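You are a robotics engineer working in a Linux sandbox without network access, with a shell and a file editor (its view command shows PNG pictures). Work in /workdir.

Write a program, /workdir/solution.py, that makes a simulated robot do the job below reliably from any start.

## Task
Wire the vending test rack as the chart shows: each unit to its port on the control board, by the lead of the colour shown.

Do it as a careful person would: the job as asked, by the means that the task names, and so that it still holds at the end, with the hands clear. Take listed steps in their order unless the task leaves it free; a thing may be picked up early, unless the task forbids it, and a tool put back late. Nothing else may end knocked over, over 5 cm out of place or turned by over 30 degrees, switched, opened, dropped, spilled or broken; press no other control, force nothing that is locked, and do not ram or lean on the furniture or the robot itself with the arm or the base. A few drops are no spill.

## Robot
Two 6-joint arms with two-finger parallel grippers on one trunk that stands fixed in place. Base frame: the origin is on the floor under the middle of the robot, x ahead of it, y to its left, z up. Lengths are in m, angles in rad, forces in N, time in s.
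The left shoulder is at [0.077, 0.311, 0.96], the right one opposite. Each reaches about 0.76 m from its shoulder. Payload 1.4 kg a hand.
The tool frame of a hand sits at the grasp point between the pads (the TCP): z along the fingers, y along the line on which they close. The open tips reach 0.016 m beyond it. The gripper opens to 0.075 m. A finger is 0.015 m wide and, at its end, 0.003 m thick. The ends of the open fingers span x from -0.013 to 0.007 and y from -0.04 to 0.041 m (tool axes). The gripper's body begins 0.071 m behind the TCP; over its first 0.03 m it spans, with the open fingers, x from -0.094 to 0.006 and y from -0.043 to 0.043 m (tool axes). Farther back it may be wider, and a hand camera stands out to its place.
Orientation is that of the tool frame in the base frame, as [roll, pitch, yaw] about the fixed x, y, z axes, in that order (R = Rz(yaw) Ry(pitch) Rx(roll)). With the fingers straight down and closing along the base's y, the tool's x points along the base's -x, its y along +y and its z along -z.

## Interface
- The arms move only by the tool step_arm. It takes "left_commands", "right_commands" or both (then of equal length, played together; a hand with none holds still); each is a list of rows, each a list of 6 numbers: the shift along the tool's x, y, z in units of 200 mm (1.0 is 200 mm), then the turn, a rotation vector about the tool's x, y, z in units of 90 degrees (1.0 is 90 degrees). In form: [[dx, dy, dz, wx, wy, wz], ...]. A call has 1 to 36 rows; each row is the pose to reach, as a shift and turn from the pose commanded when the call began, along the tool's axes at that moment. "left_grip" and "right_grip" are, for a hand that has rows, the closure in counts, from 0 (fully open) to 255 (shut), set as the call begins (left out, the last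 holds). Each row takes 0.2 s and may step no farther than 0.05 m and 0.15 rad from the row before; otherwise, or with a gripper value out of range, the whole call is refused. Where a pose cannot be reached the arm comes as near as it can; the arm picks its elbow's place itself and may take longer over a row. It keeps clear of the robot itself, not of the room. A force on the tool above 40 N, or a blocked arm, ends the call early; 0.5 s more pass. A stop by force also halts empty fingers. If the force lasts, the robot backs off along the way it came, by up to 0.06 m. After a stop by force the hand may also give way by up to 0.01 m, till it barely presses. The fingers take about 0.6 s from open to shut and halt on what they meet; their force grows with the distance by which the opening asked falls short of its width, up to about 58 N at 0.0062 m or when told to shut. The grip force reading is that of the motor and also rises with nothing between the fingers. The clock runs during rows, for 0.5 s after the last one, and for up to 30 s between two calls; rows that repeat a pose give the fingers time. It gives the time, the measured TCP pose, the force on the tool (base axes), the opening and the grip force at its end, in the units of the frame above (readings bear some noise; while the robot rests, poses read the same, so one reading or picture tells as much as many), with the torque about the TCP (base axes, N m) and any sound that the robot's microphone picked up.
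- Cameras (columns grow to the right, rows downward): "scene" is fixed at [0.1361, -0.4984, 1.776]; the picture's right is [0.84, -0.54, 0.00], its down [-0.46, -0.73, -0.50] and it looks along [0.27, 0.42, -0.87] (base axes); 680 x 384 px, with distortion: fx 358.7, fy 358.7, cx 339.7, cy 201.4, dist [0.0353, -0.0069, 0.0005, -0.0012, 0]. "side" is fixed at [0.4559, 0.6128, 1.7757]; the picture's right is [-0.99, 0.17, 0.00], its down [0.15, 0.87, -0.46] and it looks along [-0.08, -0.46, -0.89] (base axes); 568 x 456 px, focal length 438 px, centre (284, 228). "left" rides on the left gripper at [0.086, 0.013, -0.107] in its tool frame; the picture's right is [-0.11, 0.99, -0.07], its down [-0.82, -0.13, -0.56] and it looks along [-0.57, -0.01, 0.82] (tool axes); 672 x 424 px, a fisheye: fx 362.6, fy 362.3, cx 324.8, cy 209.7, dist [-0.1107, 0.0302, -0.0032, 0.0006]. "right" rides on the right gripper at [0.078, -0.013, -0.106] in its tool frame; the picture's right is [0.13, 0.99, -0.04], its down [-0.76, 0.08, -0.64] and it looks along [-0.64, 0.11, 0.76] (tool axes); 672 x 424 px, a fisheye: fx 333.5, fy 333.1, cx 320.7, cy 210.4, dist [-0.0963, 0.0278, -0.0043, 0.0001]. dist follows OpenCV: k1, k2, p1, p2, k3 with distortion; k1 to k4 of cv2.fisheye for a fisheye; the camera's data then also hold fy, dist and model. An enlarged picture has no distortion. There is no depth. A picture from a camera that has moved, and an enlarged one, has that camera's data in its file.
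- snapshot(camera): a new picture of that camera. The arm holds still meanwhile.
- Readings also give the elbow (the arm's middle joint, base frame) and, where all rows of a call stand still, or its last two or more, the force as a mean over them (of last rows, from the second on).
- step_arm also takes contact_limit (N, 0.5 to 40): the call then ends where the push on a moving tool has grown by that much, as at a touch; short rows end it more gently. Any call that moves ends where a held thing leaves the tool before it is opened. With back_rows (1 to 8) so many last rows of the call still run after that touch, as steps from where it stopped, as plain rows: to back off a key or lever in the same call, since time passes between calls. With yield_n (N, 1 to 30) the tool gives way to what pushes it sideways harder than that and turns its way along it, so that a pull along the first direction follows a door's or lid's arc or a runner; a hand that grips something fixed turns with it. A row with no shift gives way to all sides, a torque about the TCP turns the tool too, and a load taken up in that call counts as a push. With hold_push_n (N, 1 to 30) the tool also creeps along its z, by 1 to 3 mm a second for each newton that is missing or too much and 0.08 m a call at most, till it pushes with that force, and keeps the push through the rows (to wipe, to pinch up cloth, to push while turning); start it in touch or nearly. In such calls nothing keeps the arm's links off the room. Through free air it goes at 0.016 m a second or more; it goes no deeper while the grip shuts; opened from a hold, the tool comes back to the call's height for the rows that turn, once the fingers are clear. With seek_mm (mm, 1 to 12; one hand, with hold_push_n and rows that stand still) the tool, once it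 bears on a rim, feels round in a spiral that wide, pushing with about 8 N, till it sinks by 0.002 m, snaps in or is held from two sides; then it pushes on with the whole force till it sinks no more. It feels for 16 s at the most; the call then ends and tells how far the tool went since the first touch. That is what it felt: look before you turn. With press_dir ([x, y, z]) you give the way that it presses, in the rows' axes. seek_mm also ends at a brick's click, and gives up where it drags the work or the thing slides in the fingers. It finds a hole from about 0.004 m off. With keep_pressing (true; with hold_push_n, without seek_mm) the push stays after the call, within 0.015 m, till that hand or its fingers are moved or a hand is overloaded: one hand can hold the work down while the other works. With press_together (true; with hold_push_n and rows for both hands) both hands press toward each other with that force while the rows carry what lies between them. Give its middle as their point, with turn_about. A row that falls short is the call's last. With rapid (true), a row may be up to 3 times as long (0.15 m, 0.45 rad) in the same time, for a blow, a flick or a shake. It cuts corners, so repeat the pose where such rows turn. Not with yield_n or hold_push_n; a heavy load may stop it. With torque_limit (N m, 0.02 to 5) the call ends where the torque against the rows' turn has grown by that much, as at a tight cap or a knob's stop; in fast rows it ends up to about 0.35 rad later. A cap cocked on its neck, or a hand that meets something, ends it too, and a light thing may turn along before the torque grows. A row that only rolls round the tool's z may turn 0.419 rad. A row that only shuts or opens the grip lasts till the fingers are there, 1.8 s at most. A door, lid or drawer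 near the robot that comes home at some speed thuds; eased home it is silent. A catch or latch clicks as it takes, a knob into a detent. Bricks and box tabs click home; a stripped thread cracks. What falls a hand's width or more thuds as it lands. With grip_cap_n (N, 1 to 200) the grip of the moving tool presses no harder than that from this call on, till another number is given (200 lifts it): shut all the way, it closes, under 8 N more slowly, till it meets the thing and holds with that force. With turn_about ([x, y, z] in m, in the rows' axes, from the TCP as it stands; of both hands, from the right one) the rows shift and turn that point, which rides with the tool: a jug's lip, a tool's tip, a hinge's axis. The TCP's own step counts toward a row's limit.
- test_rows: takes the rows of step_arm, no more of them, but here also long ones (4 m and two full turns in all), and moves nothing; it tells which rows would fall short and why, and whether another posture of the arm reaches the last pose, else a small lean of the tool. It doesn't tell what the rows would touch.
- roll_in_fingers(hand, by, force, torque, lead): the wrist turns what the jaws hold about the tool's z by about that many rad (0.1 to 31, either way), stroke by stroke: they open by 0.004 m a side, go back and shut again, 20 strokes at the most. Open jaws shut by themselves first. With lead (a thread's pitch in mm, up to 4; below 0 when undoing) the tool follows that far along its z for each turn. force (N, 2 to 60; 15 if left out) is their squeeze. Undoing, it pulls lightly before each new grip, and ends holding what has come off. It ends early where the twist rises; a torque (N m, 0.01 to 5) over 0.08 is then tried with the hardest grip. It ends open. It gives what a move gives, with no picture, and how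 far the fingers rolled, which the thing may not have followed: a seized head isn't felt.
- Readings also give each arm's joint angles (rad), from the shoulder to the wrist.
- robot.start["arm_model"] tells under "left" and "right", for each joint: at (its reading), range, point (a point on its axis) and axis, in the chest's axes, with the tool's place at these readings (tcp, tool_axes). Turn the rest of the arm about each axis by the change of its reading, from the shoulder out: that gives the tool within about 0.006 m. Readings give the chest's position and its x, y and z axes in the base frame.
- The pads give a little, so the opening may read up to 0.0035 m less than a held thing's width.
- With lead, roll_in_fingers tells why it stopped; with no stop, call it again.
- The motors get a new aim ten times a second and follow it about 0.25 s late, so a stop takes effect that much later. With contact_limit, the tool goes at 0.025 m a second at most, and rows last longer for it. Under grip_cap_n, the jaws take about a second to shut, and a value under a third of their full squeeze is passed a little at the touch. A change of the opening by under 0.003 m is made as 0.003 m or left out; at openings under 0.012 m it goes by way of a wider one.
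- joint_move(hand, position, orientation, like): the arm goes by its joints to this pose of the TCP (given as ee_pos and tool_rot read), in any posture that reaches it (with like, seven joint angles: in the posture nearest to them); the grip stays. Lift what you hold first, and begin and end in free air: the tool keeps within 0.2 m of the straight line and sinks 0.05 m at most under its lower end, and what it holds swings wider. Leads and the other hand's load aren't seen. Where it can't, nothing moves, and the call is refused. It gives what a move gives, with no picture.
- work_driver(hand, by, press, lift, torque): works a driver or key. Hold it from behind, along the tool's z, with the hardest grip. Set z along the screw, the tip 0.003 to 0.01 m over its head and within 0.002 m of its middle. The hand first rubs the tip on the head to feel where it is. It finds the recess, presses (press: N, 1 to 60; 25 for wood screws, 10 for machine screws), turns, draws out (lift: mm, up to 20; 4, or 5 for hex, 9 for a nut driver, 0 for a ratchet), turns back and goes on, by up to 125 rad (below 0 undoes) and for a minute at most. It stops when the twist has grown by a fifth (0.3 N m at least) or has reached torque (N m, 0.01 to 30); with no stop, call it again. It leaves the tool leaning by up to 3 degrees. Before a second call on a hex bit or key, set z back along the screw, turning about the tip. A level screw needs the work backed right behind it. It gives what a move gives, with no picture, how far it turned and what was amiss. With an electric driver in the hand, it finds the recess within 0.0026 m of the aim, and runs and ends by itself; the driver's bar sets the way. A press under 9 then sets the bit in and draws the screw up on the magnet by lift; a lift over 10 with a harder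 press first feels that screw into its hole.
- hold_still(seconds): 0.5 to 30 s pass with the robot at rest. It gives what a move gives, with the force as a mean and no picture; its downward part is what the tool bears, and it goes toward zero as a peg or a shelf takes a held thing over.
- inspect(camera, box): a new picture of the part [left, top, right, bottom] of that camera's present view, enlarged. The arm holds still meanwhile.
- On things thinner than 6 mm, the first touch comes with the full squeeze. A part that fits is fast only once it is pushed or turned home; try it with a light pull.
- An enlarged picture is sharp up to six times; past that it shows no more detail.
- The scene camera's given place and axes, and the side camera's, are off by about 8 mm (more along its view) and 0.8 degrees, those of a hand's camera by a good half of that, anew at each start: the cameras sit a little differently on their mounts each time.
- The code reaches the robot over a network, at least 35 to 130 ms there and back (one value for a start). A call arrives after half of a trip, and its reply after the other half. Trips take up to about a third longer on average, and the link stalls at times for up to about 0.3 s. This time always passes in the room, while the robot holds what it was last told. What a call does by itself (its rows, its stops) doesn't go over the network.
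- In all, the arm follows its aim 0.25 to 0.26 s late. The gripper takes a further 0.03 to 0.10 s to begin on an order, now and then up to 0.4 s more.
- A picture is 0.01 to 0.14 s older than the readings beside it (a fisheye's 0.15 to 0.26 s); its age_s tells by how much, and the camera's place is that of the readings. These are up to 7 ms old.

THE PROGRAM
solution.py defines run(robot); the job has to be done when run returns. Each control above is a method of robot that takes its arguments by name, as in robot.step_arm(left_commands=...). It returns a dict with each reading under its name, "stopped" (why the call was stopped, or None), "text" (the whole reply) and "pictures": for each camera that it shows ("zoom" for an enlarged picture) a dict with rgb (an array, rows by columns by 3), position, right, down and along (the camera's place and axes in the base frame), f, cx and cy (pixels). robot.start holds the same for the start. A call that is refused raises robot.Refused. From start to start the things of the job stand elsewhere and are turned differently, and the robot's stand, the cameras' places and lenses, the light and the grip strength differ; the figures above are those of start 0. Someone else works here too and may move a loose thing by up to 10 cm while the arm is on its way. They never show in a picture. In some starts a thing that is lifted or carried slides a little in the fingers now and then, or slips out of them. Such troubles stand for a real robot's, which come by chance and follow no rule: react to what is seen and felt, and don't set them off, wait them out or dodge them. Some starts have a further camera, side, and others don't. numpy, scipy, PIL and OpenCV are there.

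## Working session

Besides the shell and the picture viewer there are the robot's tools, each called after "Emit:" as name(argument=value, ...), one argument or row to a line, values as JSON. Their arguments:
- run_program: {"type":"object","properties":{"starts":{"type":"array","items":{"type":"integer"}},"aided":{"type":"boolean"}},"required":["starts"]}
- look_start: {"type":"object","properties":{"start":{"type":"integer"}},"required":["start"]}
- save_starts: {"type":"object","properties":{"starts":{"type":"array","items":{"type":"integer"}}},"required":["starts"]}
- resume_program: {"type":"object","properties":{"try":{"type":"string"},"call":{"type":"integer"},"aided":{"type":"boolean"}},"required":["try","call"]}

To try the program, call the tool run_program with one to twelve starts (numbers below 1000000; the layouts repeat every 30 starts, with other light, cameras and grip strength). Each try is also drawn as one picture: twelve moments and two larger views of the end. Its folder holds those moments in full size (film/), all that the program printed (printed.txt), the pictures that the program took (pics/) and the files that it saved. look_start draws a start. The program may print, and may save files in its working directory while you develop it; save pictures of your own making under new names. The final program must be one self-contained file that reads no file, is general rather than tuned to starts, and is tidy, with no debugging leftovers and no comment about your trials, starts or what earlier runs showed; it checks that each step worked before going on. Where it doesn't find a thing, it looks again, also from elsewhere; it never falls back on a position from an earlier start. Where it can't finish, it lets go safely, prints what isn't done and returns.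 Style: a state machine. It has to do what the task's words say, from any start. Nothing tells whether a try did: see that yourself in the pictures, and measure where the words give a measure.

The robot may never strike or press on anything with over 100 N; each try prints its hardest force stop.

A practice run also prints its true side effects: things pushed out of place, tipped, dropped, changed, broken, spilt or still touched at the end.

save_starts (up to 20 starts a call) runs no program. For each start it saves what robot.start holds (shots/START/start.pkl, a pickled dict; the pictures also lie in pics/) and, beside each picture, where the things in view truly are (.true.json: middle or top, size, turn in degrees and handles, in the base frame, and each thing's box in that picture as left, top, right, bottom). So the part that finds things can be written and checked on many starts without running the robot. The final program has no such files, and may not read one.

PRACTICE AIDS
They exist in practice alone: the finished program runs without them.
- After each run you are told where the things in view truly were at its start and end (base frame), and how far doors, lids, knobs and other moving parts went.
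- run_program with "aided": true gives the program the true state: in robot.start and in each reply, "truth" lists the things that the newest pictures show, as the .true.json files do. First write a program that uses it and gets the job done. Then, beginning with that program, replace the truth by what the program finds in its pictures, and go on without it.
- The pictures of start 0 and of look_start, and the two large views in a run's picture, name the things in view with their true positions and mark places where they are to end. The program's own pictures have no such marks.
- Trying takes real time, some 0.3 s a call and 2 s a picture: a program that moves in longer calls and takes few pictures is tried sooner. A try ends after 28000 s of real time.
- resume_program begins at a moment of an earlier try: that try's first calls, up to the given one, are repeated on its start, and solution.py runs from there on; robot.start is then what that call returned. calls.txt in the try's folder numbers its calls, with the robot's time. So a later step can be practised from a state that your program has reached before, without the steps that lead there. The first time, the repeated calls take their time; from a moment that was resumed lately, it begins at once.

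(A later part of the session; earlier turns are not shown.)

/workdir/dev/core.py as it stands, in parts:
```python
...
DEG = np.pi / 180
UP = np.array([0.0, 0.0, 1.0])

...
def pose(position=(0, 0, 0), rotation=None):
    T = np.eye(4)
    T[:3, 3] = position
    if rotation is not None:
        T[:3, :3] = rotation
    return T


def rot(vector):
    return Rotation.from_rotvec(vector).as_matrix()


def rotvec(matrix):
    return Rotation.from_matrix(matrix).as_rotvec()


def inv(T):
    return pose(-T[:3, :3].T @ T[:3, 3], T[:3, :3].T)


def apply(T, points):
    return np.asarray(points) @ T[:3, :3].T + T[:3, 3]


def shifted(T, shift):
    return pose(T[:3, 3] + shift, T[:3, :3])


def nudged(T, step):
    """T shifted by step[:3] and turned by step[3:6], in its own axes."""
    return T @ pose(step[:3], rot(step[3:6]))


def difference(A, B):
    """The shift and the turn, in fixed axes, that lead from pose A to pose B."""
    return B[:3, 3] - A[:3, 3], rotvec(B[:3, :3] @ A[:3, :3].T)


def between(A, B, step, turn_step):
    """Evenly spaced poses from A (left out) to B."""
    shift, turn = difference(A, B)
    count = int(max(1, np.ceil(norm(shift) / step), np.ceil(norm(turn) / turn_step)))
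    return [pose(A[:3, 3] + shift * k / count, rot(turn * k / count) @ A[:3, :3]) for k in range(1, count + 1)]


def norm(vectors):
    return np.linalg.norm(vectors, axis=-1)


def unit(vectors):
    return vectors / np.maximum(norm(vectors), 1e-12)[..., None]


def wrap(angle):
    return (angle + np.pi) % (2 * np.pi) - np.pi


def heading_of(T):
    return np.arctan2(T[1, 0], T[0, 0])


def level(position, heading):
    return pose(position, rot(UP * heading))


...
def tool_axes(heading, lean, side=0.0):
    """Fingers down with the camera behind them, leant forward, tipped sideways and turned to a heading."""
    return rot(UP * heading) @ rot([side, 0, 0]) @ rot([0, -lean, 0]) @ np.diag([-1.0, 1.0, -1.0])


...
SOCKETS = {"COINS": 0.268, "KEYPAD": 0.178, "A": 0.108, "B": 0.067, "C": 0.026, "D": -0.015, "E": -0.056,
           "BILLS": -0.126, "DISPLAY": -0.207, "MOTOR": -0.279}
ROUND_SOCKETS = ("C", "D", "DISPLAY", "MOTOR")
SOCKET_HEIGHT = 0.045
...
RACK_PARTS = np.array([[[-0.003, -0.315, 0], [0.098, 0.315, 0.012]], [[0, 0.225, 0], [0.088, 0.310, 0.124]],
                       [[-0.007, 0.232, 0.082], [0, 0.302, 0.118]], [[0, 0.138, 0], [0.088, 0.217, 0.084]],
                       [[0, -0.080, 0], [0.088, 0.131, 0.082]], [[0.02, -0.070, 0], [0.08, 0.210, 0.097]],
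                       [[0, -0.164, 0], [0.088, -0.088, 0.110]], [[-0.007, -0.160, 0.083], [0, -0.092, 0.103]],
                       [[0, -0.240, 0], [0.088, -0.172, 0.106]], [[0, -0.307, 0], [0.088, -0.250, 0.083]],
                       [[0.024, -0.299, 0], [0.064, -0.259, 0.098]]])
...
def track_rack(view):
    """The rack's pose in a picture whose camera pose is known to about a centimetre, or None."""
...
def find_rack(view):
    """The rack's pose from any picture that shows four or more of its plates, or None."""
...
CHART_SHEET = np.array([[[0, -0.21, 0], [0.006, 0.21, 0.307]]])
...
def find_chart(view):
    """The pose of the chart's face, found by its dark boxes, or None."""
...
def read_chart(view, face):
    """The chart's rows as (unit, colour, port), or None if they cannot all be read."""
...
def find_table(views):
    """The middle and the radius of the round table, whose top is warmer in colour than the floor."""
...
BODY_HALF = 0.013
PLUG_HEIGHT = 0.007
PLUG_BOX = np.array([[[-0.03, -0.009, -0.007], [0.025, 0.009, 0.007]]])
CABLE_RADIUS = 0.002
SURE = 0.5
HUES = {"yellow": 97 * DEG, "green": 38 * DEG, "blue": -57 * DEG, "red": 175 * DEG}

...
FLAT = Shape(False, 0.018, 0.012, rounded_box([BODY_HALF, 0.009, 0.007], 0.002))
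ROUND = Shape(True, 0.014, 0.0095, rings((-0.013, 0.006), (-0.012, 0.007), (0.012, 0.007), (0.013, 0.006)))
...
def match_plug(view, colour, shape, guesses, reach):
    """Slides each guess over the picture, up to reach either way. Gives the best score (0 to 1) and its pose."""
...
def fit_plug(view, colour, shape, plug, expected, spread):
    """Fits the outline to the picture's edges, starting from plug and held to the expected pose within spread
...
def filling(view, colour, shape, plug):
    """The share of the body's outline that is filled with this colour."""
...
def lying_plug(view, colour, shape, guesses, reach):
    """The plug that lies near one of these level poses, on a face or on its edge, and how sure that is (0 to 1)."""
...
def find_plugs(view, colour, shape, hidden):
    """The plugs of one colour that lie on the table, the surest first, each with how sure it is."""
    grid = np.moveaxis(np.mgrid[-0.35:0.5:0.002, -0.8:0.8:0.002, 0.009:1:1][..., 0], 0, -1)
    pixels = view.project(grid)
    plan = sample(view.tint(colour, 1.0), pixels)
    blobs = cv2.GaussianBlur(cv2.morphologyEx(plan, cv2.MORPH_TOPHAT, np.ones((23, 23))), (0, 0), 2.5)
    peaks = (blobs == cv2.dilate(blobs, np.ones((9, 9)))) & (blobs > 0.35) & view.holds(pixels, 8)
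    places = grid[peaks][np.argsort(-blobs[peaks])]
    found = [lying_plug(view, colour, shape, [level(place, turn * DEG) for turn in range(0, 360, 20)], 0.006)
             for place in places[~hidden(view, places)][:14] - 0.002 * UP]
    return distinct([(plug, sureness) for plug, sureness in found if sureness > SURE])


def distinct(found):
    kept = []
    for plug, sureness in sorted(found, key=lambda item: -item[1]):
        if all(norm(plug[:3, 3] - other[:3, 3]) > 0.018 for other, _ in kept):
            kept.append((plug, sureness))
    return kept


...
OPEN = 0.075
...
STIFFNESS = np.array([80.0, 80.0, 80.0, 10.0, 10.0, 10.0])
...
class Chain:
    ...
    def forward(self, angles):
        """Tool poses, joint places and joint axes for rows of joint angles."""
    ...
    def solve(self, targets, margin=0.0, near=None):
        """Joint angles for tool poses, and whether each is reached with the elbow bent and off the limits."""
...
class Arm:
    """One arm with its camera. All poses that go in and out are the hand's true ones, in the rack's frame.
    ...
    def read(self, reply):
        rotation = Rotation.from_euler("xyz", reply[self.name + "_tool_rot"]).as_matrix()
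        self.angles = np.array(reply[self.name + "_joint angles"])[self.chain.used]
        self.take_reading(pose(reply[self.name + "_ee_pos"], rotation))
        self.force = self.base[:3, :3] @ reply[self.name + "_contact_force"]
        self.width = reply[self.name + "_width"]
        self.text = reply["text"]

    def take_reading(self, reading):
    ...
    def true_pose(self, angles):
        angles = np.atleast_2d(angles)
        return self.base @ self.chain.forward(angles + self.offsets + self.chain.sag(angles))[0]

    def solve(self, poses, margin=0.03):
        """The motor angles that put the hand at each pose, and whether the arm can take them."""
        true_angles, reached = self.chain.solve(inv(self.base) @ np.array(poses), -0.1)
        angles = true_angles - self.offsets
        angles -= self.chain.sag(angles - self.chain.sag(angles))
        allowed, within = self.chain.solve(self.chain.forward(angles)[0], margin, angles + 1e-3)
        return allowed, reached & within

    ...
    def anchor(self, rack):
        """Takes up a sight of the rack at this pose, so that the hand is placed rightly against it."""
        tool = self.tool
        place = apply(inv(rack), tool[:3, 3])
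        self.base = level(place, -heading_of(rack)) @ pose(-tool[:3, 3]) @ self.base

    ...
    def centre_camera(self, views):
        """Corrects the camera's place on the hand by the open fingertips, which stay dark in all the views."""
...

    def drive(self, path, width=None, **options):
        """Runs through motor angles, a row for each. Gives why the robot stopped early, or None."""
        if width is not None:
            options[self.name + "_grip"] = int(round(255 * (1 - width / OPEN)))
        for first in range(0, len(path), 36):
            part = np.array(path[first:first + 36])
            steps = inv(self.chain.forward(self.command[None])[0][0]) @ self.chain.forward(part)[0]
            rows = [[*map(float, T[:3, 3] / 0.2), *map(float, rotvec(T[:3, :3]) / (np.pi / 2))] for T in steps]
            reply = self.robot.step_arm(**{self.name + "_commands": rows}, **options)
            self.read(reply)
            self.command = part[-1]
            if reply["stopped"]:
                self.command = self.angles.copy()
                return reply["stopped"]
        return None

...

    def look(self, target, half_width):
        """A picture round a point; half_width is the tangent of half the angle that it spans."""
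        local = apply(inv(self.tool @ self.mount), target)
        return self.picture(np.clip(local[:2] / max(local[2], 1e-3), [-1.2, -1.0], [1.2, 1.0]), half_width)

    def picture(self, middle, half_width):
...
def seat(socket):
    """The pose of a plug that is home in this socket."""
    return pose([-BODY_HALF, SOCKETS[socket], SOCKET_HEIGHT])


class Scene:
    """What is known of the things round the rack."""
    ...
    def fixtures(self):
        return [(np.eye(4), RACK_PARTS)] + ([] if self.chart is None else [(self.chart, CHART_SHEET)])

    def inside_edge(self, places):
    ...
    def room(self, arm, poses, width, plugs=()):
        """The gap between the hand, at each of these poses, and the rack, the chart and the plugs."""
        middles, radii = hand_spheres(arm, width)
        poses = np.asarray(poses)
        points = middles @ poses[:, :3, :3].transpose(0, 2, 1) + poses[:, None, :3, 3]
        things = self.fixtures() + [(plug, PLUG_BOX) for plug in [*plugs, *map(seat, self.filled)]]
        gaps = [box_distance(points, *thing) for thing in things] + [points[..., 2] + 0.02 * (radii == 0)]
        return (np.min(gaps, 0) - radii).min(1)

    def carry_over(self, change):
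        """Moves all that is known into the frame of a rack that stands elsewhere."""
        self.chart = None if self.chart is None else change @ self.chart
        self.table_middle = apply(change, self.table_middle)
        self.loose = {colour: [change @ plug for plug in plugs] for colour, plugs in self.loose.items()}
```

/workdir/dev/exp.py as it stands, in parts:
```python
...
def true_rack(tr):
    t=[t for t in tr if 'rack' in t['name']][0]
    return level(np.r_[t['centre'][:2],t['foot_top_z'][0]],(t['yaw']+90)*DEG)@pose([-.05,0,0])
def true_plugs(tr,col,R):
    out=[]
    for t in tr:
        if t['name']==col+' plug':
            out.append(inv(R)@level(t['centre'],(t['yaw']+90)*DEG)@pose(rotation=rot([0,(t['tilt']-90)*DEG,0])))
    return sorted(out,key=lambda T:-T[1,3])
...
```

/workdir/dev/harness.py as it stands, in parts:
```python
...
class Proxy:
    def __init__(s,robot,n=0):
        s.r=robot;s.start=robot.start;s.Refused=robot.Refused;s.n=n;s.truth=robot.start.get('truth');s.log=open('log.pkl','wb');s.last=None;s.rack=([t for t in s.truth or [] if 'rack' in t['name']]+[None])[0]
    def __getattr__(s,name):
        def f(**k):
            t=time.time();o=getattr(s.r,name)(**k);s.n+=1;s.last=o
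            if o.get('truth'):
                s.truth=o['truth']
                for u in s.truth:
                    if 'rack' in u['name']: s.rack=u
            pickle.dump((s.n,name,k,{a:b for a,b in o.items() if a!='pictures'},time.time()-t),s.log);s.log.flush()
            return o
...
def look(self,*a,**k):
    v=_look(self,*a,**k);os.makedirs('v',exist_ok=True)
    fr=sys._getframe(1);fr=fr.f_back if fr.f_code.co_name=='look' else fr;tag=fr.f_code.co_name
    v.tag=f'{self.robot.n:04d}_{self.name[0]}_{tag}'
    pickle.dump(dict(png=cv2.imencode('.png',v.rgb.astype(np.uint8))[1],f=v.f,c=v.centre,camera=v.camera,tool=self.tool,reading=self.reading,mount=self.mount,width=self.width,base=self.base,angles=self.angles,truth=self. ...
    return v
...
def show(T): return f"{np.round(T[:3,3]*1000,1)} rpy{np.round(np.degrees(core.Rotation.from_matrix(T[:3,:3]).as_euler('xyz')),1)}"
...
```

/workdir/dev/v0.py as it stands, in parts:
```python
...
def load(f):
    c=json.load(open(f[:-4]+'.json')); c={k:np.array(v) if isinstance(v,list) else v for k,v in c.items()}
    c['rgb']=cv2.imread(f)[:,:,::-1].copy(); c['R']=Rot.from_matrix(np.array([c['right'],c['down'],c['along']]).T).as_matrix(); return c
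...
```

View /workdir/tmp/a.png

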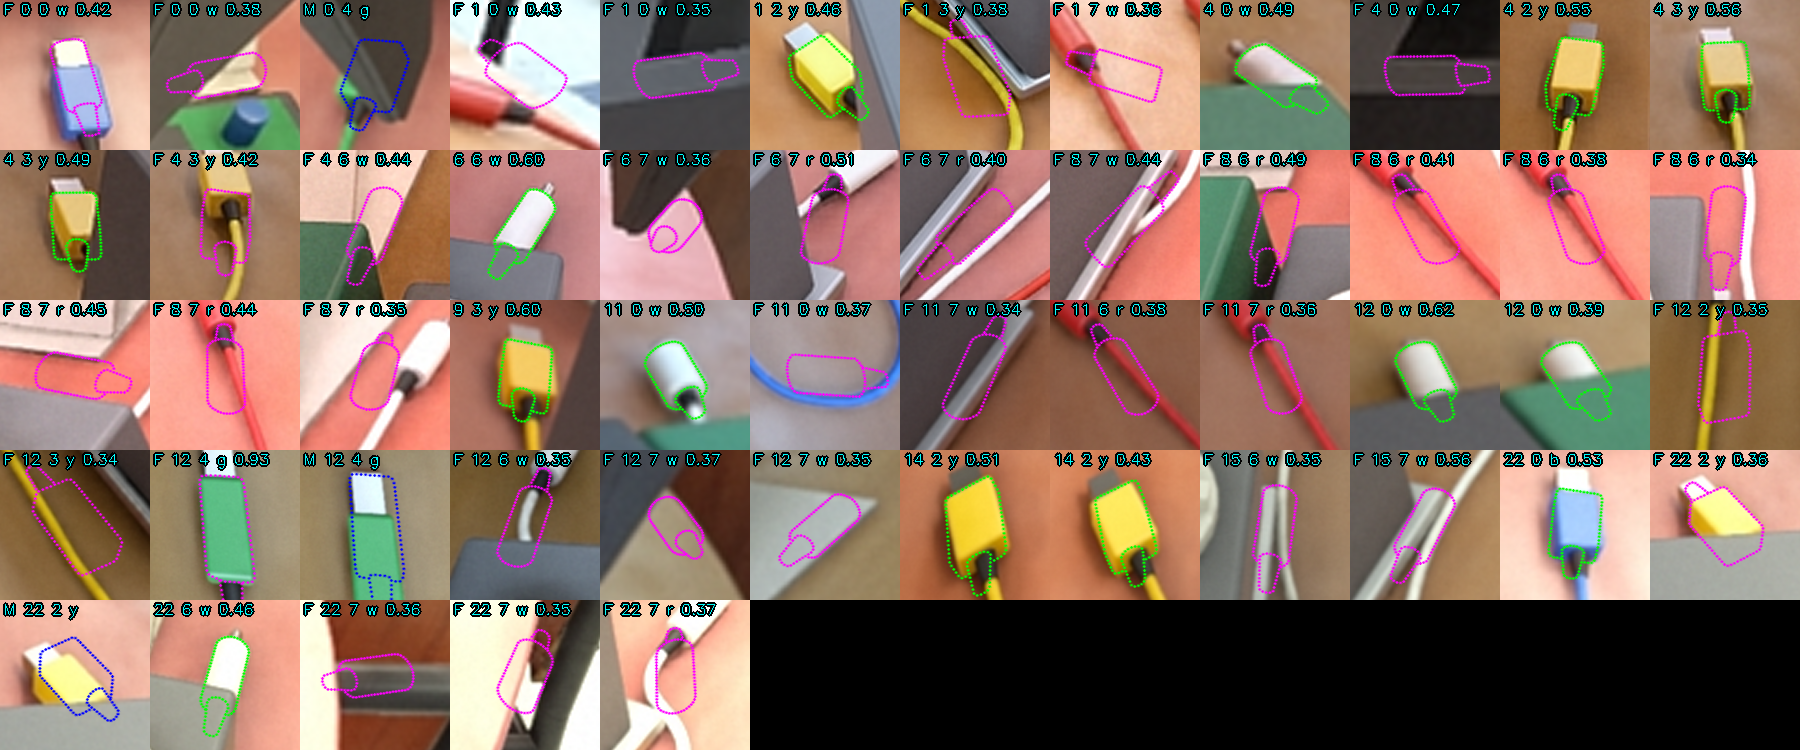

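```bash
cd /workdir
python3 - <<'E'
s=open('/workdir/dev/p5_arm.py').read()
s=s.replace('''        self.text = reply["text"]
''','''        self.heard = reply.get("heard") or ""
''')
a=s.index("    def drive");b=s.index("    def look")
s=s[:a]+'''    def within_reach(self, T):
        """This pose, drawn toward the shoulder as far as it takes to reach it."""
        inward = unit((apply(self.base, self.chain.points[1]) - T[:3, 3]) * [1, 1, 0])
        poses = [shifted(T, inward * shift) for shift in np.arange(0, 0.25, 0.01)]
        return poses[np.argmax(self.solve(poses)[1])]

    def drive(self, path, width=None, **options):
        """Runs through motor angles, with a row for each or more. Gives why the robot stopped early, or None."""
        if width is not None:
            options[self.name + "_grip"] = int(round(255 * (1 - width / OPEN)))
        path = np.array([self.command, *path])
        poses = self.chain.forward(path)[0]
        path = np.concatenate([np.linspace(path[k], path[k + 1], 1 + len(between(*poses[k:k + 2], 0.045, 0.14)))[1:]
                               for k in range(len(path) - 1)])
        for first in range(0, len(path), 36):
            part = path[first:first + 36]
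            steps = inv(self.chain.forward(self.command[None])[0][0]) @ self.chain.forward(part)[0]
            rows = [[*map(float, T[:3, 3] / 0.2), *map(float, rotvec(T[:3, :3]) / (np.pi / 2))] for T in steps]
            reply = self.robot.step_arm(**{self.name + "_commands": rows}, **options)
            self.read(reply)
            self.command = part[-1]
            if reply["stopped"]:
                self.command = self.angles.copy()
                return reply["stopped"]
        return None

    def move(self, *waypoints, step=0.04, rest=0, **options):
        """Goes along straight lines through the waypoints and stands for rest rows."""
        poses = route([self.aim, *waypoints], step)
        return self.drive(self.solve(poses + poses[-1:] * rest, 0.01)[0], **options)

    def grip(self, width):
        self.drive([self.command] * 3, width=width)

    def correct(self, target, step=0.015):
        """Goes to a pose close by, allowing for how far the hand rests from its aim now."""
        shift, turn = difference(self.tool, self.aim)
        return self.move(pose(target[:3, 3] + shift, rot(turn) @ target[:3, :3]), step=step, rest=1)

    def loaded(self, target, point, force):
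        """The motor angles at which the soft joints hold the hand at a pose while a point of it exerts a force."""
        angles = self.solve([target], 0.01)[0][0]
        _, places, axes = self.chain.forward((angles + self.offsets)[None])
        leverage = np.cross(axes[0], apply(inv(self.base), point) - places[0]) @ self.base[:3, :3].T
        return angles + leverage @ force / STIFFNESS

'''+s[b:]
s=s.rstrip('\n')+'\n\n\n'
open('/workdir/dev/p5_arm.py','w').write(s)
s=open('/workdir/dev/p1_geom.py').read()
s=s.replace('''def norm(vectors)''','''def route(waypoints, step):
    return [T for A, B in zip(waypoints, waypoints[1:]) for T in between(A, B, step, 0.13)]


def norm(vectors)''').replace("UP = np.array([0.0, 0.0, 1.0])","AHEAD, LEFT, UP = np.eye(3)")
open('/workdir/dev/p1_geom.py','w').write(s)
s=open('/workdir/dev/p4_plug.py').read()
s=s.replace("SURE = 0.5\n","LIKELY, SURE = 0.35, 0.56\n").replace("if sureness > SURE])","if sureness > LIKELY])")
open('/workdir/dev/p4_plug.py','w').write(s)
s=open('/workdir/dev/p6_scene.py').read()
s=s.replace('''        return [(np.eye(4), RACK_PARTS)] + ([] if self.chart is None else [(self.chart, CHART_SHEET)])
''','''        chart = [] if self.chart is None else [(self.chart, CHART_SHEET)]
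        return [(np.eye(4), RACK_PARTS), *chart, *[(seat(socket), PLUG_BOX) for socket in self.filled]]
''').replace("for plug in [*plugs, *map(seat, self.filled)]]","for plug in plugs]")
open('/workdir/dev/p6_scene.py','w').write(s)
E
cat > dev/p7_hand.py <<'E'
# ---------------------------------------------------------------------------------------------- what a hand can do

def hold_at(lean):
    """The hand's pose against a plug that it holds by the rear of the body, with the fingertips off the table."""
    return pose([-0.006 * np.sin(lean), 0, 0.016 * np.cos(lean) - 0.0013], tool_axes(0, lean))


class Grasp:
    def __init__(self, plug, twist, hold, opening):
        self.plug, self.twist, self.hold, self.opening = plug, twist, hold, opening

    def tool(self):
        return level(self.plug[:3, 3], heading_of(self.plug)) @ self.twist @ self.hold


class Hand(Arm):
    """An arm that knows the scene and keeps clear of it."""

    def __init__(self, robot, name, scene):
        super().__init__(robot, name)
        self.scene = scene
        self.hold = None

    @property
    def held(self):
        return self.tool @ inv(self.hold)

    def mirrored(self, x, y, z, heading, lean):
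        """A pose given for the left hand (angles in degrees), as this hand takes it on its own side."""
        return self.within_reach(pose([x, self.side * y, z], tool_axes(self.side * heading * DEG, lean * DEG)))

    def travel(self, target, step=0.04, **options):
        """Goes to a pose, rising as far as it takes to pass over what is in the way."""
        ends, ways = np.array([self.aim, target]), []
        gaps = self.scene.room(self, ends, self.width)
        for height in (0, 0.08, 0.12, 0.16, 0.2, 0.25, 0.3):
            raised = [self.within_reach(shifted(T, UP * max(0, height - T[2, 3]))) for T in ends]
            poses = np.array(route([ends[0], *raised, target], 0.015))
            from_ends = norm(poses[:, None, :3, 3] - ends[:, :3, 3])
            wanted = np.minimum(0.025, (gaps - 0.003 + 0.1 * from_ends).min(1))
            ways.append((min(0, (self.scene.room(self, poses, self.width) - wanted).min()), raised))
            if ways[-1][0] == 0:
                break
        return self.move(*max(ways, key=lambda way: way[0])[1], target, step=step, **options)

    def park(self):
        place = self.base @ pose([0.28, 0.45 * self.side, 1.0], tool_axes(0, 20 * DEG))
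        if norm(np.r_[difference(self.aim, place)]) > 0.05:
            self.travel(place)

    def close_up(self, plug):
        distance = norm(plug[:3, 3] - (self.tool @ self.mount)[:3, 3])
        return self.look(plug[:3, 3], np.clip(0.04 / distance, 0.16, 0.3))

    def confirm(self, lead, plug):
        """A closer look at a plug that should lie about here. Gives its pose and how sure that is."""
        guesses = [level([*plug[:2, 3], PLUG_HEIGHT], heading_of(plug) + turn * DEG) for turn in (0, -15, 15)]
        return lying_plug(self.close_up(plug), lead.colour, lead.shape, guesses, 0.015)

    def plan_grasp(self, plug, shape, others, leans, yaws, goals):
        """The best grasp on a plug with which the hand can bring it to a goal (the earlier ones are preferred),
        and that goal; or None."""
        holds = np.array([hold_at(lean * DEG) for lean in leans])
        ends = (np.array(goals) @ holds[:, None]).reshape(-1, 4, 4)
        served = (self.solve(ends)[1] & (self.scene.room(self, ends, shape.width) > 0.001)).reshape(len(holds), -1)
        choices = np.array(list(itertools.product(np.flatnonzero(served.any(1)), yaws, (0, -13, 13))))
        if not len(choices):
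            return None
        for opening in shape.width + np.array([0.022, 0.013]):
            grasps = [Grasp(plug, pose(rotation=rot(UP * yaw * DEG) @ rot(AHEAD * side * DEG)), holds[k], opening)
                      for k, yaw, side in choices]
            tools = np.array([grasp.tool() for grasp in grasps])
            room = np.min([self.scene.room(self, [shifted(T, UP * rise) for T in tools], opening, others)
                           for rise in (0, 0.03, 0.06)], 0)
            goal = served.argmax(1)[choices[:, 0]]
            askew = np.abs(wrap(2 * choices[:, 1] * DEG)) / 2 + np.abs(choices[:, 2]) * DEG
            cost = 0.1 * choices[:, 0] + askew + 0.3 * goal + 2 * (np.abs(choices[:, 1]) > 90)
            cost = cost - 80 * np.minimum(room, 0.014) + 0.5 * ~self.solve(tools, 0.1)[1]
            cost[(room < 0.004) | ~self.solve(tools, 0.045)[1]] = np.inf
            if np.isfinite(cost.min()):
                return grasps[np.argmin(cost)], goals[goal[np.argmin(cost)]]
        return None

    def has_plug(self, shape):
        return 0.0105 < self.width < shape.width + 0.0015

    def measure_hold(self, lead):
        """Looks how the plug sits in the fingers. False if it is not seen there."""
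        if not self.has_plug(lead.shape):
            return False
        view = self.close_up(self.held)
        expected = self.held
        guesses = [nudged(expected, [0, 0, 0, 0, pitch * DEG, 0]) for pitch in (0, -8, 8, -16, 16)]
        _, plug = match_plug(view, lead.colour, lead.shape, guesses, 0.009)
        spread = np.r_[0.004, 0.002, 0.004, 0.03, 0.15, 0.03]
        plug, support = fit_plug(view, lead.colour, lead.shape, plug, expected, spread)
        if support < 0.35 or filling(view, lead.colour, lead.shape, plug) < 0.4:
            return False
        self.hold = inv(plug) @ self.tool
        return True

    def press(self, plug, force):
        """Pushes the held plug ahead with this force. Bearing down a little keeps the aim near the hand."""
        for share in np.arange(0, 0.41, 0.05):
            angles = self.loaded(plug @ self.hold, plug[:3, 3] + BODY_HALF * AHEAD, force * (AHEAD - share * UP))
            if norm((self.true_pose(angles)[0] - self.tool)[:3, 3]) < 0.175:
                break
        return self.drive([(self.command + angles) / 2, angles, angles])

    def in_socket(self, lead, socket):
        """The pose of this lead's plug in a socket, or None if none is seen there."""
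        view, home = self.close_up(seat(socket)), seat(socket)
        guesses = [shifted(home, -AHEAD * out) for out in (0, 0.004, 0.008)]
        score, plug = match_plug(view, lead.colour, lead.shape, guesses, 0.003)
        plug, support = fit_plug(view, lead.colour, lead.shape, plug, home, np.r_[0.01, 0.001, 1e-4, [0.02] * 3])
        return plug if min(score, support) > 0.3 and filling(view, lead.colour, lead.shape, plug) > 0.4 else None

    def let_go(self, shape, retreat):
        self.grip(shape.width + 0.012)
        self.hold = None
        self.move(shifted(self.aim, retreat), step=0.015, rest=1)


E
cat > dev/p8_job.py <<'E'
# ---------------------------------------------------------------------------------------------- the job

# Poses of the left hand as (x, y, z, heading, lean); the right hand mirrors them.
FIRST_SIGHTS = ((0.38, 0.1, 0.94, 0, 28), (0.3, 0.15, 0.97, -10, 35), (0.44, 0.1, 0.97, -15, 30))
RACK_SIGHTS = ((-0.1, 0, 0.13, 0, 38), (-0.09, 0.13, 0.12, -10, 38), (-0.1, 0.28, 0.17, -30, 25),
               (-0.09, 0.14, 0.24, -5, 15))
CHART_SIGHTS = ((-0.07, 0.03, 0.32, 0, 55), (-0.1, 0.12, 0.36, -10, 50), (-0.04, -0.03, 0.34, -5, 45))
LOOKOUTS = (((-0.06, 0.15, 0.25, 0, 5), (-0.1, 0.13, 0)), ((0.04, 0.33, 0.25, 0, 25), (0.15, 0.36, 0)),
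            ((0.04, 0.48, 0.25, -10, 25), (0.1, 0.46, 0)), ((-0.03, 0.3, 0.24, -10, 12), (-0.07, 0.29, 0)),
            ((0.1, 0.33, 0.26, -65, 20), (0.15, 0.29, 0)), ((-0.05, 0.03, 0.2, -20, 20), (-0.09, 0.03, 0)),
            ((0.2, 0.3, 0.36, 0, 25), (0.2, 0.3, 0)))
HOIST_HEIGHT = 0.43
HOME_WITHIN = 0.0025
PICKS_PER_LEAD = 12


class Lead:
    def __init__(self, unit_name, colour, port):
        self.unit, self.colour, self.port = unit_name, colour, port
        self.shape = ROUND if port in ROUND_SOCKETS else FLAT
        self.span = SOCKETS[unit_name] - SOCKETS[port]
        self.picks = 0


class Job:
    """The state machine. Each state does one step, checks it and returns the next state."""

    def __init__(self, robot):
        self.scene = Scene()
        self.hands = [Hand(robot, name, self.scene) for name in ("left", "right")]
        self.hand = self.hands[0]
        self.leads = []
        self.lead = self.socket = self.grasp = self.goal = None
        self.misses = 0

    def use(self, hand):
        for other in self.hands:
            if other is not hand:
                other.park()
        self.hand = hand
        return hand

    def open_sockets(self, lead):
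        return [socket for socket in (lead.port, lead.unit) if socket not in self.scene.filled]

    def sight_rack(self):
        """Places the hand against the rack anew. If the rack was moved, all else is moved in its frame."""
        hand = self.hand
        rack = track_rack(hand.look(np.array([0, hand.tool[1, 3], SOCKET_HEIGHT]), 0.75))
        if rack is None:
            rack = find_rack(hand.picture([0, -0.2], 1.0))
        if rack is None:
            return False
        before = hand.base, hand.tool
        hand.anchor(rack)
        if norm((hand.tool - before[1])[:3, 3]) > 0.015:
            change = hand.base @ inv(before[0])
            self.scene.carry_over(change)
            for other in self.hands:
                if other is not hand:
                    other.base = change @ other.base
        return True

    def calibrate(self):
        for hand in self.hands:
            self.use(hand)
            sights, views = [], []
            for group in (FIRST_SIGHTS, RACK_SIGHTS):
                for sight in group:
                    hand.move(hand.mirrored(*sight), rest=1)
                    views.append(hand.picture([0, -0.2], 1.0))
                    rack = find_rack(views[-1])
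                    if rack is not None:
                        sights.append((hand.angles, inv(rack) @ views[-1].camera))
                    if sights and group is FIRST_SIGHTS:
                        break
                if group is RACK_SIGHTS:
                    hand.centre_camera(views)
                if not sights or not hand.calibrate(sights):
                    return self.finish
        return self.study_chart

    def study_chart(self):
        for hand, sight in itertools.product(self.hands[::-1], CHART_SIGHTS):
            self.use(hand).travel(hand.mirrored(*sight))
            view = hand.look(np.array([0.2, 0, 0.12]), 0.8)
            self.scene.chart = find_chart(view)
            rows = None if self.scene.chart is None else read_chart(view, self.scene.chart)
            if rows:
                self.leads = sorted((Lead(*row) for row in rows), key=lambda lead: abs(lead.span))
                return self.survey
        return self.finish

    def look_out(self, lookout):
        self.hand.travel(self.hand.mirrored(*lookout[0]), width=OPEN)
        return self.hand.look(np.multiply(lookout[1], [1, self.hand.side, 1]), 0.85)

    def survey(self):
        views = []
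        for hand in self.hands[::-1]:
            self.use(hand)
            views += [self.look_out(lookout) for lookout in LOOKOUTS[:3]]
        self.scene.table_middle[:2], self.scene.table_radius = find_table(views)
        for lead in self.leads:
            found = [hit for view in views for hit in find_plugs(view, lead.colour, lead.shape, self.scene.hidden)]
            self.scene.loose[lead.colour] = [plug for plug, sureness in distinct(found)[:2] if sureness > SURE]
        return self.choose_lead

    def choose_lead(self):
        for self.lead in self.leads:
            if self.open_sockets(self.lead) and self.lead.picks < PICKS_PER_LEAD:
                self.lead.picks += 1
                self.use(self.hands[SOCKETS[self.lead.unit] < 0])
                return self.locate
        return self.finish

    def locate(self):
        """Finds the lead's loose plugs, looking first where they were last."""
        hand, lead, scene = self.hand, self.lead, self.scene
        wanted, found = len(self.open_sockets(lead)), []
        last = np.mean([plug[:3, 3] for plug in scene.loose[lead.colour] or [seat(lead.unit)]], 0) * [1, hand.side, 1]
        for lookout in sorted(LOOKOUTS, key=lambda lookout: norm(last - lookout[1])):
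            for plug, _ in find_plugs(self.look_out(lookout), lead.colour, lead.shape, scene.hidden)[:4]:
                if len(found) < wanted and len(distinct(found + [(plug, 0)])) > len(found):
                    found = distinct([hit for hit in found + [hand.confirm(lead, plug)] if hit[1] > SURE])
            if len(found) == wanted:
                break
        scene.loose[lead.colour] = [plug for plug, _ in found]
        if not found:
            lead.picks += 4
            return self.choose_lead
        return self.plan

    def plan(self):
        """Picks the plug to take next and where it goes: to a socket if it can, else to a better place."""
        hand, lead = self.hand, self.lead
        plugs = self.scene.loose[lead.colour]
        leftward = np.cross(UP, sum(plug[:3, 0] for plug in plugs))
        pairs = list(zip(sorted(plugs, key=lambda plug: np.sign(lead.span) * plug[:3, 3] @ leftward),
                         self.open_sockets(lead)))
        if all(in_front(plug) for plug in plugs) and sum(plug[1, 3] - SOCKETS[socket] for plug, socket in pairs) * lead.span < 0:
            pairs.reverse()
        trials = [(*pairs[0], (40, 43, 37), (0, -12, 12, -24, 24), [seat(pairs[0][1])])]
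        if len(pairs) < len(self.open_sockets(lead)):
            trials = []
        for plug, socket in pairs:
            y = SOCKETS[socket] if in_front(plug) else hand.side * (0.23 if socket == lead.port else 0.3)
            places = [level([-0.07, y, PLUG_HEIGHT], hand.side * 0.25 * (not in_front(plug)))]
            trials.append((plug, None, (30, 20, 40, 10, 47, 0, -10), (0, -12, 12, -24, 24, -35, 35), places))
        for plug, self.socket, leans, yaws, goals in trials:
            others = [other for some in self.scene.loose.values() for other in some if other is not plug]
            planned = hand.plan_grasp(plug, lead.shape, others, leans, yaws, goals)
            if planned:
                self.grasp, self.goal = planned
                return self.pick
        lead.picks += 4
        return self.choose_lead

    def pick(self):
        hand, lead, grasp = self.hand, self.lead, self.grasp
        rest = [plug for plug in self.scene.loose[lead.colour] if plug is not grasp.plug]
        hand.travel(shifted(grasp.tool(), 0.045 * UP), width=grasp.opening)
        for height in (0.018, 0):
            plug, sureness = hand.confirm(lead, grasp.plug)
            if sureness > LIKELY:
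                grasp.plug = plug
            elif height:
                return self.choose_lead
            hand.correct(shifted(grasp.tool(), height * UP))
        if norm((hand.tool - grasp.tool())[:3, 3]) > 0.002:
            hand.correct(grasp.tool())
        hand.grip(0)
        hand.hold = grasp.hold
        if hand.has_plug(lead.shape):
            hand.move(shifted(hand.aim, 0.03 * UP - 0.008 * hand.held[:3, 0]), step=0.015, rest=1)
        if not hand.measure_hold(lead):
            hand.move(grasp.tool(), step=0.015)
            hand.let_go(lead.shape, 0.05 * UP)
            return self.choose_lead
        self.scene.loose[lead.colour] = rest
        self.misses = 0
        return self.carry if in_front(grasp.plug) or len(self.open_sockets(lead)) == 1 else self.hoist

    def hoist(self):
        """Lifts the lead till it hangs free, takes it round the rack's end and lands its other plug in front."""
        hand, side = self.hand, self.hand.side
        x, y = hand.held[:2, 3] * [1, side]
        lifts = [level([x - 0.03, side * (y + 0.02), 0.2], heading_of(hand.held) / 2),
                 level([min(x, 0.16), side * max(y, 0.41), HOIST_HEIGHT], 0)]
        lifts = [hand.within_reach(T @ hold_at(40 * DEG)) for T in lifts]
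        start = hand.aim
        for stage in route([start, shifted(start, 0.1 * UP), *lifts], 0.045):
            stopped = hand.move(stage, step=0.025)
            if not hand.has_plug(self.lead.shape):
                return self.recover
            if stopped or norm((hand.aim - hand.tool)[:3, 3]) > 0.028:
                hand.move(shifted(start, 0.05 * UP), self.grasp.tool(), step=0.02)
                hand.let_go(self.lead.shape, 0.05 * UP)
                self.lead.picks = PICKS_PER_LEAD
                return self.choose_lead
        landing = side * 0.24 if self.socket else self.goal[1, 3]
        way = [(-0.04, side * 0.4, HOIST_HEIGHT), (-0.02, landing, HOIST_HEIGHT), (-0.06, landing, 0.24)]
        way = [hand.within_reach(pose(place) @ hold_at(40 * DEG)) for place in way]
        if hand.move(*way[:2], step=0.02, rest=5) or hand.move(way[2], step=0.012):
            return self.recover
        self.scene.loose[self.lead.colour] = []
        return self.carry

    def carry(self):
        hand, shape = self.hand, self.lead.shape
        offset = -(shape.nose + 0.012) * AHEAD if self.socket else 0.03 * UP
        hand.travel(shifted(self.goal, offset + 0.015 * (UP - AHEAD)) @ hand.hold, step=0.02)
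        if not hand.has_plug(shape):
            return self.recover
        if self.socket:
            self.sight_rack()
        hand.correct(shifted(self.goal, offset) @ hand.hold)
        return self.align if self.socket else self.lay_down

    def lay_down(self):
        hand = self.hand
        hand.correct(shifted(self.goal, 0.002 * UP) @ hand.hold)
        self.scene.loose[self.lead.colour].append(hand.held)
        hand.let_go(self.lead.shape, 0.05 * UP)
        return self.choose_lead

    def recover(self):
        """Puts down what is left in the fingers, to take it anew."""
        hand = self.hand
        if hand.width < 0.003:
            self.scene.loose[self.lead.colour].append(hand.held)
            hand.let_go(self.lead.shape, 0.03 * (UP - AHEAD))
            return self.choose_lead
        self.socket, self.goal = None, pose([-0.07, np.clip(hand.tool[1, 3], -0.3, 0.3), PLUG_HEIGHT])
        hand.travel(shifted(self.goal, 0.03 * UP) @ hand.hold, step=0.02)
        return self.lay_down

    def align(self):
        hand, shape = self.hand, self.lead.shape
        if self.misses >= 7 or not hand.measure_hold(self.lead):
            return self.recover
        dy, dz = [(0, 0), (0, 0), (0, 1), (0, -1), (1, 0), (-1, 0), (0, 2)][self.misses]
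        self.goal = shifted(seat(self.socket), [0, 0.0015 * dy, 0.0006 + 0.0015 * dz])
        for gap in (0.007, 0.004, 0.003, 0.0025, 0.002):
            hand.correct(shifted(self.goal, -(shape.nose + gap) * AHEAD) @ hand.hold)
            if not self.sight_rack():
                return self.recover
            if gap < 0.005 and norm((apply(hand.held, shape.tip) - self.goal[:3, 3])[1:]) < 0.0009:
                break
        return self.enter

    def depth(self):
        """How far the held plug's nose is in its socket."""
        return apply(self.hand.held, self.lead.shape.tip)[0]

    def press(self, force):
        along = self.hand.held[0, 3] - self.goal[0, 3] + 0.002 * (force > 0)
        return self.hand.press(shifted(self.goal, along * AHEAD), force)

    def enter(self):
        hand, shape = self.hand, self.lead.shape
        outside = shifted(hand.aim, -0.008 * AHEAD)
        hand.correct(shifted(self.goal, (0.002 - shape.nose) * AHEAD) @ hand.hold, step=0.003)
        for force in (3, 6, 9):
            self.press(force)
            if force > 3 and self.sight_rack() and self.depth() > 0.002:
                return self.push
        self.misses += 1
        self.press(0)
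        hand.move(outside, rest=1)
        return self.align

    def push(self):
        hand = self.hand
        for force in range(10, 35, 3):
            if "snap" in hand.heard or self.press(force):
                break
        self.press(3)
        self.sight_rack()
        self.press(-2)
        self.press(0)
        return self.release

    def release(self):
        hand = self.hand
        hand.let_go(self.lead.shape, [-0.015, 0, 0.04])
        hand.move(hand.within_reach(pose([-0.035, SOCKETS[self.socket], 0.13], tool_axes(0, 32 * DEG))), rest=1)
        self.sight_rack()
        plug = hand.in_socket(self.lead, self.socket)
        if plug is not None:
            self.scene.filled.add(self.socket)
        return self.choose_lead

    def finish(self):
        self.use(None)
        if not self.leads:
            print("Nothing is wired: the rack or its chart could not be made out.")
        for lead in self.leads:
            for socket in self.open_sockets(lead):
                print(f"Not done: the {lead.colour} lead is not plugged into {socket}.")


def in_front(plug):
    return plug[0, 3] < -0.015 and abs(plug[1, 3]) < 0.34


def run(robot):
    state = Job(robot).calibrate
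    while state:
        state = state()
E
sh dev/build.sh
cat > dev/dbg.py <<'E'
from harness import *
import core,functools,traceback
from core import *
from exp import true_rack,true_plugs
def fmt(x):
    if isinstance(x,np.ndarray) and x.shape==(4,4): return show(x)
    if isinstance(x,(tuple,list)): return '('+', '.join(map(fmt,x))+')'
    if isinstance(x,(float,np.floating)): return '%.2f'%x
    if isinstance(x,Grasp): return f'twist {show(x.twist)[10:]} hold {show(x.hold)} open {x.opening:.3f} plug {show(x.plug)}'
    return str(x)
def spy(cls,name,extra=lambda s,*a:''):
    f=getattr(cls,name)
    @functools.wraps(f)
    def g(s,*a,**k):
        r=f(s,*a,**k);print('     ',name,fmt(r),extra(s,*a));return r
    setattr(cls,name,g)
spy(Hand,'confirm');spy(Hand,'plan_grasp');spy(Hand,'in_socket');spy(Hand,'measure_hold',lambda s,*a:f'w {s.width} {fmt(s.hold)}')
spy(Arm,'centre_camera',lambda s,*a:np.round((s.mount-s.given_mount)[:3,3]*1e3,1));spy(Arm,'calibrate',lambda s,*a:fmt(inv(s.base)))
spy(Job,'sight_rack',lambda s:'' if s.hand.hold is None else f'tip {np.round((apply(s.hand.held,s.lead.shape.tip)-(seat(s.socket)[:3,3]*[0,1,1] if s.socket else 0))*1e3,1)} {fmt(s.hand.held)}')
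spy(Hand,'press',lambda s,p,f:f'F {f} {s.heard} read {np.round(s.force,1)} enc {fmt(s.held)} w {s.width}')
_d=Arm.drive
def drive(s,*a,**k):
    r=_d(s,*a,**k)
    if r or s.heard: print('      !!',s.name,r,s.heard,fmt(s.tool),np.round(s.force,1))
    return r
Arm.drive=drive
def save(job,state):
    os.makedirs('st',exist_ok=True);robot=job.hands[0].robot
    for h in job.hands:h.robot=None
    pickle.dump((job,state.__name__),open(f'st/{robot.n:04d}.pkl','wb'))
    for h in job.hands:h.robot=robot
def loop(job,state,stop=lambda job,state:False):
    robot=job.hands[0].robot;t0=time.time();last=-1
    while state and not stop(job,state):
        tr=''
        if robot.rack and job.lead: tr=fmt(true_plugs(robot.truth,job.lead.colour,true_rack([robot.rack])))
        print(f'[{robot.n}] t={robot.clock:.0f} rt={time.time()-t0:.0f}',state.__name__.upper(),job.lead and job.lead.colour,job.socket,tr if state.__name__ in('plan','enter','choose_lead','release') else '')
        if robot.n!=last: save(job,state)
        last=robot.n
        try: state=state()
        except Exception: traceback.print_exc(file=sys.stdout);break
    print('END',sorted(job.scene.filled),len(job.scene.filled))
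def run(robot,stop=lambda job,state:False):
    sys.stdout=open('out.txt','w',1)
    job=Job(Proxy(robot));loop(job,job.calibrate,stop)
def restore(robot,run,n):
    sys.stdout=open('out.txt','w',1)
    job,name=pickle.load(open(f'/workdir/runs/{run}/st/{n:04d}.pkl','rb'));robot=Proxy(robot,n)
    for h in job.hands:h.robot=robot
    return job,getattr(job,name,None)
E
python3 - <<'E'
s=open('/workdir/dev/harness.py').read()
s=s.replace("s.r=robot;","s.r=robot;s.clock=0;").replace("s.n+=1;s.last=o","s.n+=1;s.last=o;s.clock=o.get('clock',s.clock)")
s=s.replace("fr=sys._getframe(1);fr=fr.f_back if fr.f_code.co_name=='look' else fr;tag=fr.f_code.co_name","fr=sys._getframe(1)\n    while fr.f_code.co_name in('look','close_up'):fr=fr.f_back\n    tag=fr.f_code.co_name")
open('/workdir/dev/harness.py','w').write(s)
E
printf "import sys; sys.path.insert(0,'/workdir/dev')\nfrom dbg import run\n" > solution.py; python3 -c "import solution"; df -h /workdir | tail -1
```

```text
/dev/vda        252G  2.6G   79G   4% /
```

Emit:
run_program(
  starts=[2,4,7,17],
  aided=true,
)

```text
start 2: the program ran to its end; ended at 555 s after 518 calls; force stops 1, the hardest at 40 N; side effects: none; picture: runs/022_start2/film.png
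truly, at the start (base frame, m): yellow lead middle [0.662, 0.443, 0.745]; yellow plug middle [0.769, 0.444, 0.749], turned -108.0 degrees; yellow plug middle [0.748, 0.378, 0.749], turned -108.0 degrees; blue lead middle [0.364, 0.169, 0.745]; blue plug middle [0.449, 0.193, 0.749], turned -98.0 degrees; blue plug middle [0.439, 0.124, 0.749], turned -98.0 degrees; green lead middle [0.344, -0.091, 0.745]; green plug middle [0.427, -0.059, 0.749], turned -92.0 degrees; green plug middle [0.424, -0.129, 0.749], turned -92.0 degrees; white lead middle [0.461, -0.336, 0.746]; white plug middle [0.574, -0.296, 0.749], turned -81.0 degrees; white plug middle [0.561, -0.344, 0.75], turned -73.0 degrees; red lead middle [0.504, -0.411, 0.747]; red plug middle [0.621, -0.417, 0.749], turned -106.0 degrees; red plug middle [0.61, -0.465, 0.749], turned -106.0 degrees
truly, at the end (base frame, m): yellow lead middle [0.662, 0.443, 0.745]; yellow plug middle [0.769, 0.444, 0.749], turned -108.0 degrees; yellow plug middle [0.748, 0.378, 0.749], turned -108.0 degrees; blue lead middle [0.426, 0.202, 0.778]; blue plug middle [0.51, 0.233, 0.787], turned -92.0 degrees; blue plug middle [0.503, 0.163, 0.787], turned -92.0 degrees; green lead middle [0.415, -0.031, 0.777]; green plug middle [0.499, -0.001, 0.787], turned -93.0 degrees; green plug middle [0.492, -0.071, 0.787], turned -93.0 degrees; white lead middle [0.407, -0.031, 0.762]; white plug middle [0.501, 0.081, 0.787], turned -92.0 degrees; white plug middle [0.489, -0.151, 0.787], turned -94.0 degrees; red lead middle [0.4, -0.088, 0.77]; red plug middle [0.486, -0.224, 0.787], turned 88.0 degrees; red plug middle [0.498, 0.04, 0.787], turned 89.0 degrees

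start 4: the program ran to its end; ended at 930 s after 867 calls; force stops 6, the hardest at 40 N; side effects: none; picture: runs/022_start4/film.png
truly, at the start (base frame, m): yellow lead middle [0.644, 0.364, 0.736]; yellow plug middle [0.734, 0.343, 0.74], turned -105.0 degrees; yellow plug middle [0.716, 0.276, 0.74], turned -105.0 degrees; blue lead middle [0.382, 0.082, 0.736]; blue plug middle [0.47, 0.088, 0.74], turned -109.0 degrees; blue plug middle [0.447, 0.022, 0.74], turned -109.0 degrees; green lead middle [0.373, -0.069, 0.736]; green plug middle [0.461, -0.063, 0.74], turned -109.0 degrees; green plug middle [0.438, -0.129, 0.74], turned -109.0 degrees; white lead middle [0.582, -0.348, 0.736]; white plug middle [0.677, -0.286, 0.74], turned -75.0 degrees; white plug middle [0.695, -0.354, 0.74], turned -75.0 degrees; red lead middle [0.581, -0.497, 0.736]; red plug middle [0.697, -0.465, 0.74], turned -92.0 degrees; red plug middle [0.695, -0.535, 0.74], turned -92.0 degrees
truly, at the end (base frame, m): yellow lead middle [0.644, 0.364, 0.736]; yellow plug middle [0.734, 0.343, 0.74], turned -105.0 degrees; yellow plug middle [0.716, 0.276, 0.74], turned -105.0 degrees; blue lead middle [0.444, 0.174, 0.768]; blue plug middle [0.526, 0.206, 0.778], turned -92.0 degrees; blue plug middle [0.523, 0.136, 0.778], turned -92.0 degrees; green lead middle [0.446, -0.046, 0.759]; green plug middle [0.518, -0.028, 0.778], turned -93.0 degrees; green plug middle [0.515, -0.098, 0.778], turned -93.0 degrees; white lead middle [0.582, -0.353, 0.736]; white plug middle [0.671, -0.279, 0.741], turned -65.0 degrees; white plug middle [0.695, -0.354, 0.741], turned -75.0 degrees; red lead middle [0.325, -0.08, 0.737]; red plug middle [0.459, 0.018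, 0.742], turned -85.0 degrees; red plug middle [0.351, -0.255, 0.741], turned -159.0 degrees

start 7: the program ran to its end; ended at 1166 s after 1008 calls; force stops 0; side effects: none; picture: runs/022_start7/film.png
truly, at the start (base frame, m): yellow lead middle [0.607, 0.409, 0.743]; yellow plug middle [0.705, 0.366, 0.747], turned -133.0 degrees; yellow plug middle [0.658, 0.314, 0.747], turned -133.0 degrees; blue lead middle [0.36, 0.072, 0.743]; blue plug middle [0.443, 0.103, 0.747], turned -93.0 degrees; blue plug middle [0.44, 0.033, 0.747], turned -93.0 degrees; green lead middle [0.351, -0.054, 0.743]; green plug middle [0.437, -0.034, 0.747], turned -100.0 degrees; green plug middle [0.425, -0.103, 0.747], turned -100.0 degrees; white lead middle [0.41, -0.372, 0.743]; white plug middle [0.52, -0.401, 0.747], turned -123.0 degrees; white plug middle [0.482, -0.46, 0.747], turned -123.0 degrees; red lead middle [0.583, -0.551, 0.743]; red plug middle [0.701, -0.526, 0.747], turned -95.0 degrees; red plug middle [0.695, -0.596, 0.747], turned -95.0 degrees
truly, at the end (base frame, m): yellow lead middle [0.364, 0.088, 0.752]; yellow plug middle [0.395, 0.224, 0.747], turned -35.0 degrees; yellow plug middle [0.487, 0.024, 0.785], turned -96.0 degrees; blue lead middle [0.403, 0.131, 0.757]; blue plug middle [0.5, 0.134, 0.785], turned -98.0 degrees; blue plug middle [0.45, 0.063, 0.747], turned -117.0 degrees; green lead middle [0.39, -0.124, 0.774]; green plug middle [0.475, -0.099, 0.785], turned -97.0 degrees; green plug middle [0.466, -0.168, 0.785], turned -96.0 degrees; white lead middle [0.38, -0.122, 0.76]; white plug middle [0.481, -0.018, 0.785], turned -94.0 degrees; white plug middle [0.456, -0.248, 0.784], turned -98.0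 degrees; red lead middle [0.352, -0.148, 0.75]; red plug middle [0.477, -0.058, 0.785], turned -94.0 degrees; red plug middle [0.394, -0.317, 0.747], turned -146.0 degrees

start 17: the program ran to its end; ended at 760 s after 763 calls; force stops 1, the hardest at 40 N; side effects: none; picture: runs/022_start17/film.png
truly, at the start (base frame, m): yellow lead middle [0.489, 0.336, 0.75]; yellow plug middle [0.589, 0.376, 0.755], turned -87.0 degrees; yellow plug middle [0.593, 0.306, 0.755], turned -87.0 degrees; blue lead middle [0.38, 0.121, 0.751]; blue plug middle [0.467, 0.135, 0.755], turned -104.0 degrees; blue plug middle [0.45, 0.067, 0.755], turned -104.0 degrees; green lead middle [0.343, -0.187, 0.751]; green plug middle [0.428, -0.161, 0.755], turned -97.0 degrees; green plug middle [0.42, -0.231, 0.755], turned -97.0 degrees; white lead middle [0.609, -0.44, 0.75]; white plug middle [0.686, -0.356, 0.755], turned -61.0 degrees; white plug middle [0.72, -0.418, 0.755], turned -61.0 degrees; red lead middle [0.52, -0.539, 0.75]; red plug middle [0.64, -0.527, 0.755], turned -101.0 degrees; red plug middle [0.627, -0.595, 0.755], turned -101.0 degrees; vending test rack middle [0.566, -0.048, 0.81], turned -92.0 degrees
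truly, at the end (base frame, m): yellow lead middle [0.403, 0.103, 0.759]; yellow plug middle [0.446, 0.249, 0.755], turned -34.0 degrees; yellow plug middle [0.512, 0.019, 0.792], turned -93.0 degrees; blue lead middle [0.433, 0.095, 0.782]; blue plug middle [0.514, 0.13, 0.792], turned -91.0 degrees; blue plug middle [0.512, 0.06, 0.792], turned -90.0 degrees; green lead middle [0.428, -0.138, 0.782]; green plug middle [0.51, -0.104, 0.792], turned -91.0 degrees; green plug middle [0.508, -0.174, 0.792], turned -91.0 degrees; white lead middle [0.419, -0.136, 0.768]; white plug middle [0.509, -0.022, 0.792], turned -90.0 degrees; white plug middle [0.505, -0.255, 0.792], turned -92.0 degrees; red lead middle [0.413, -0.192, 0.769]; red plug middle [0.508, -0.063, 0.792], turned -90.0 degrees; red plug middle [0.502, -0.327, 0.792], turned -92.0 degrees
```

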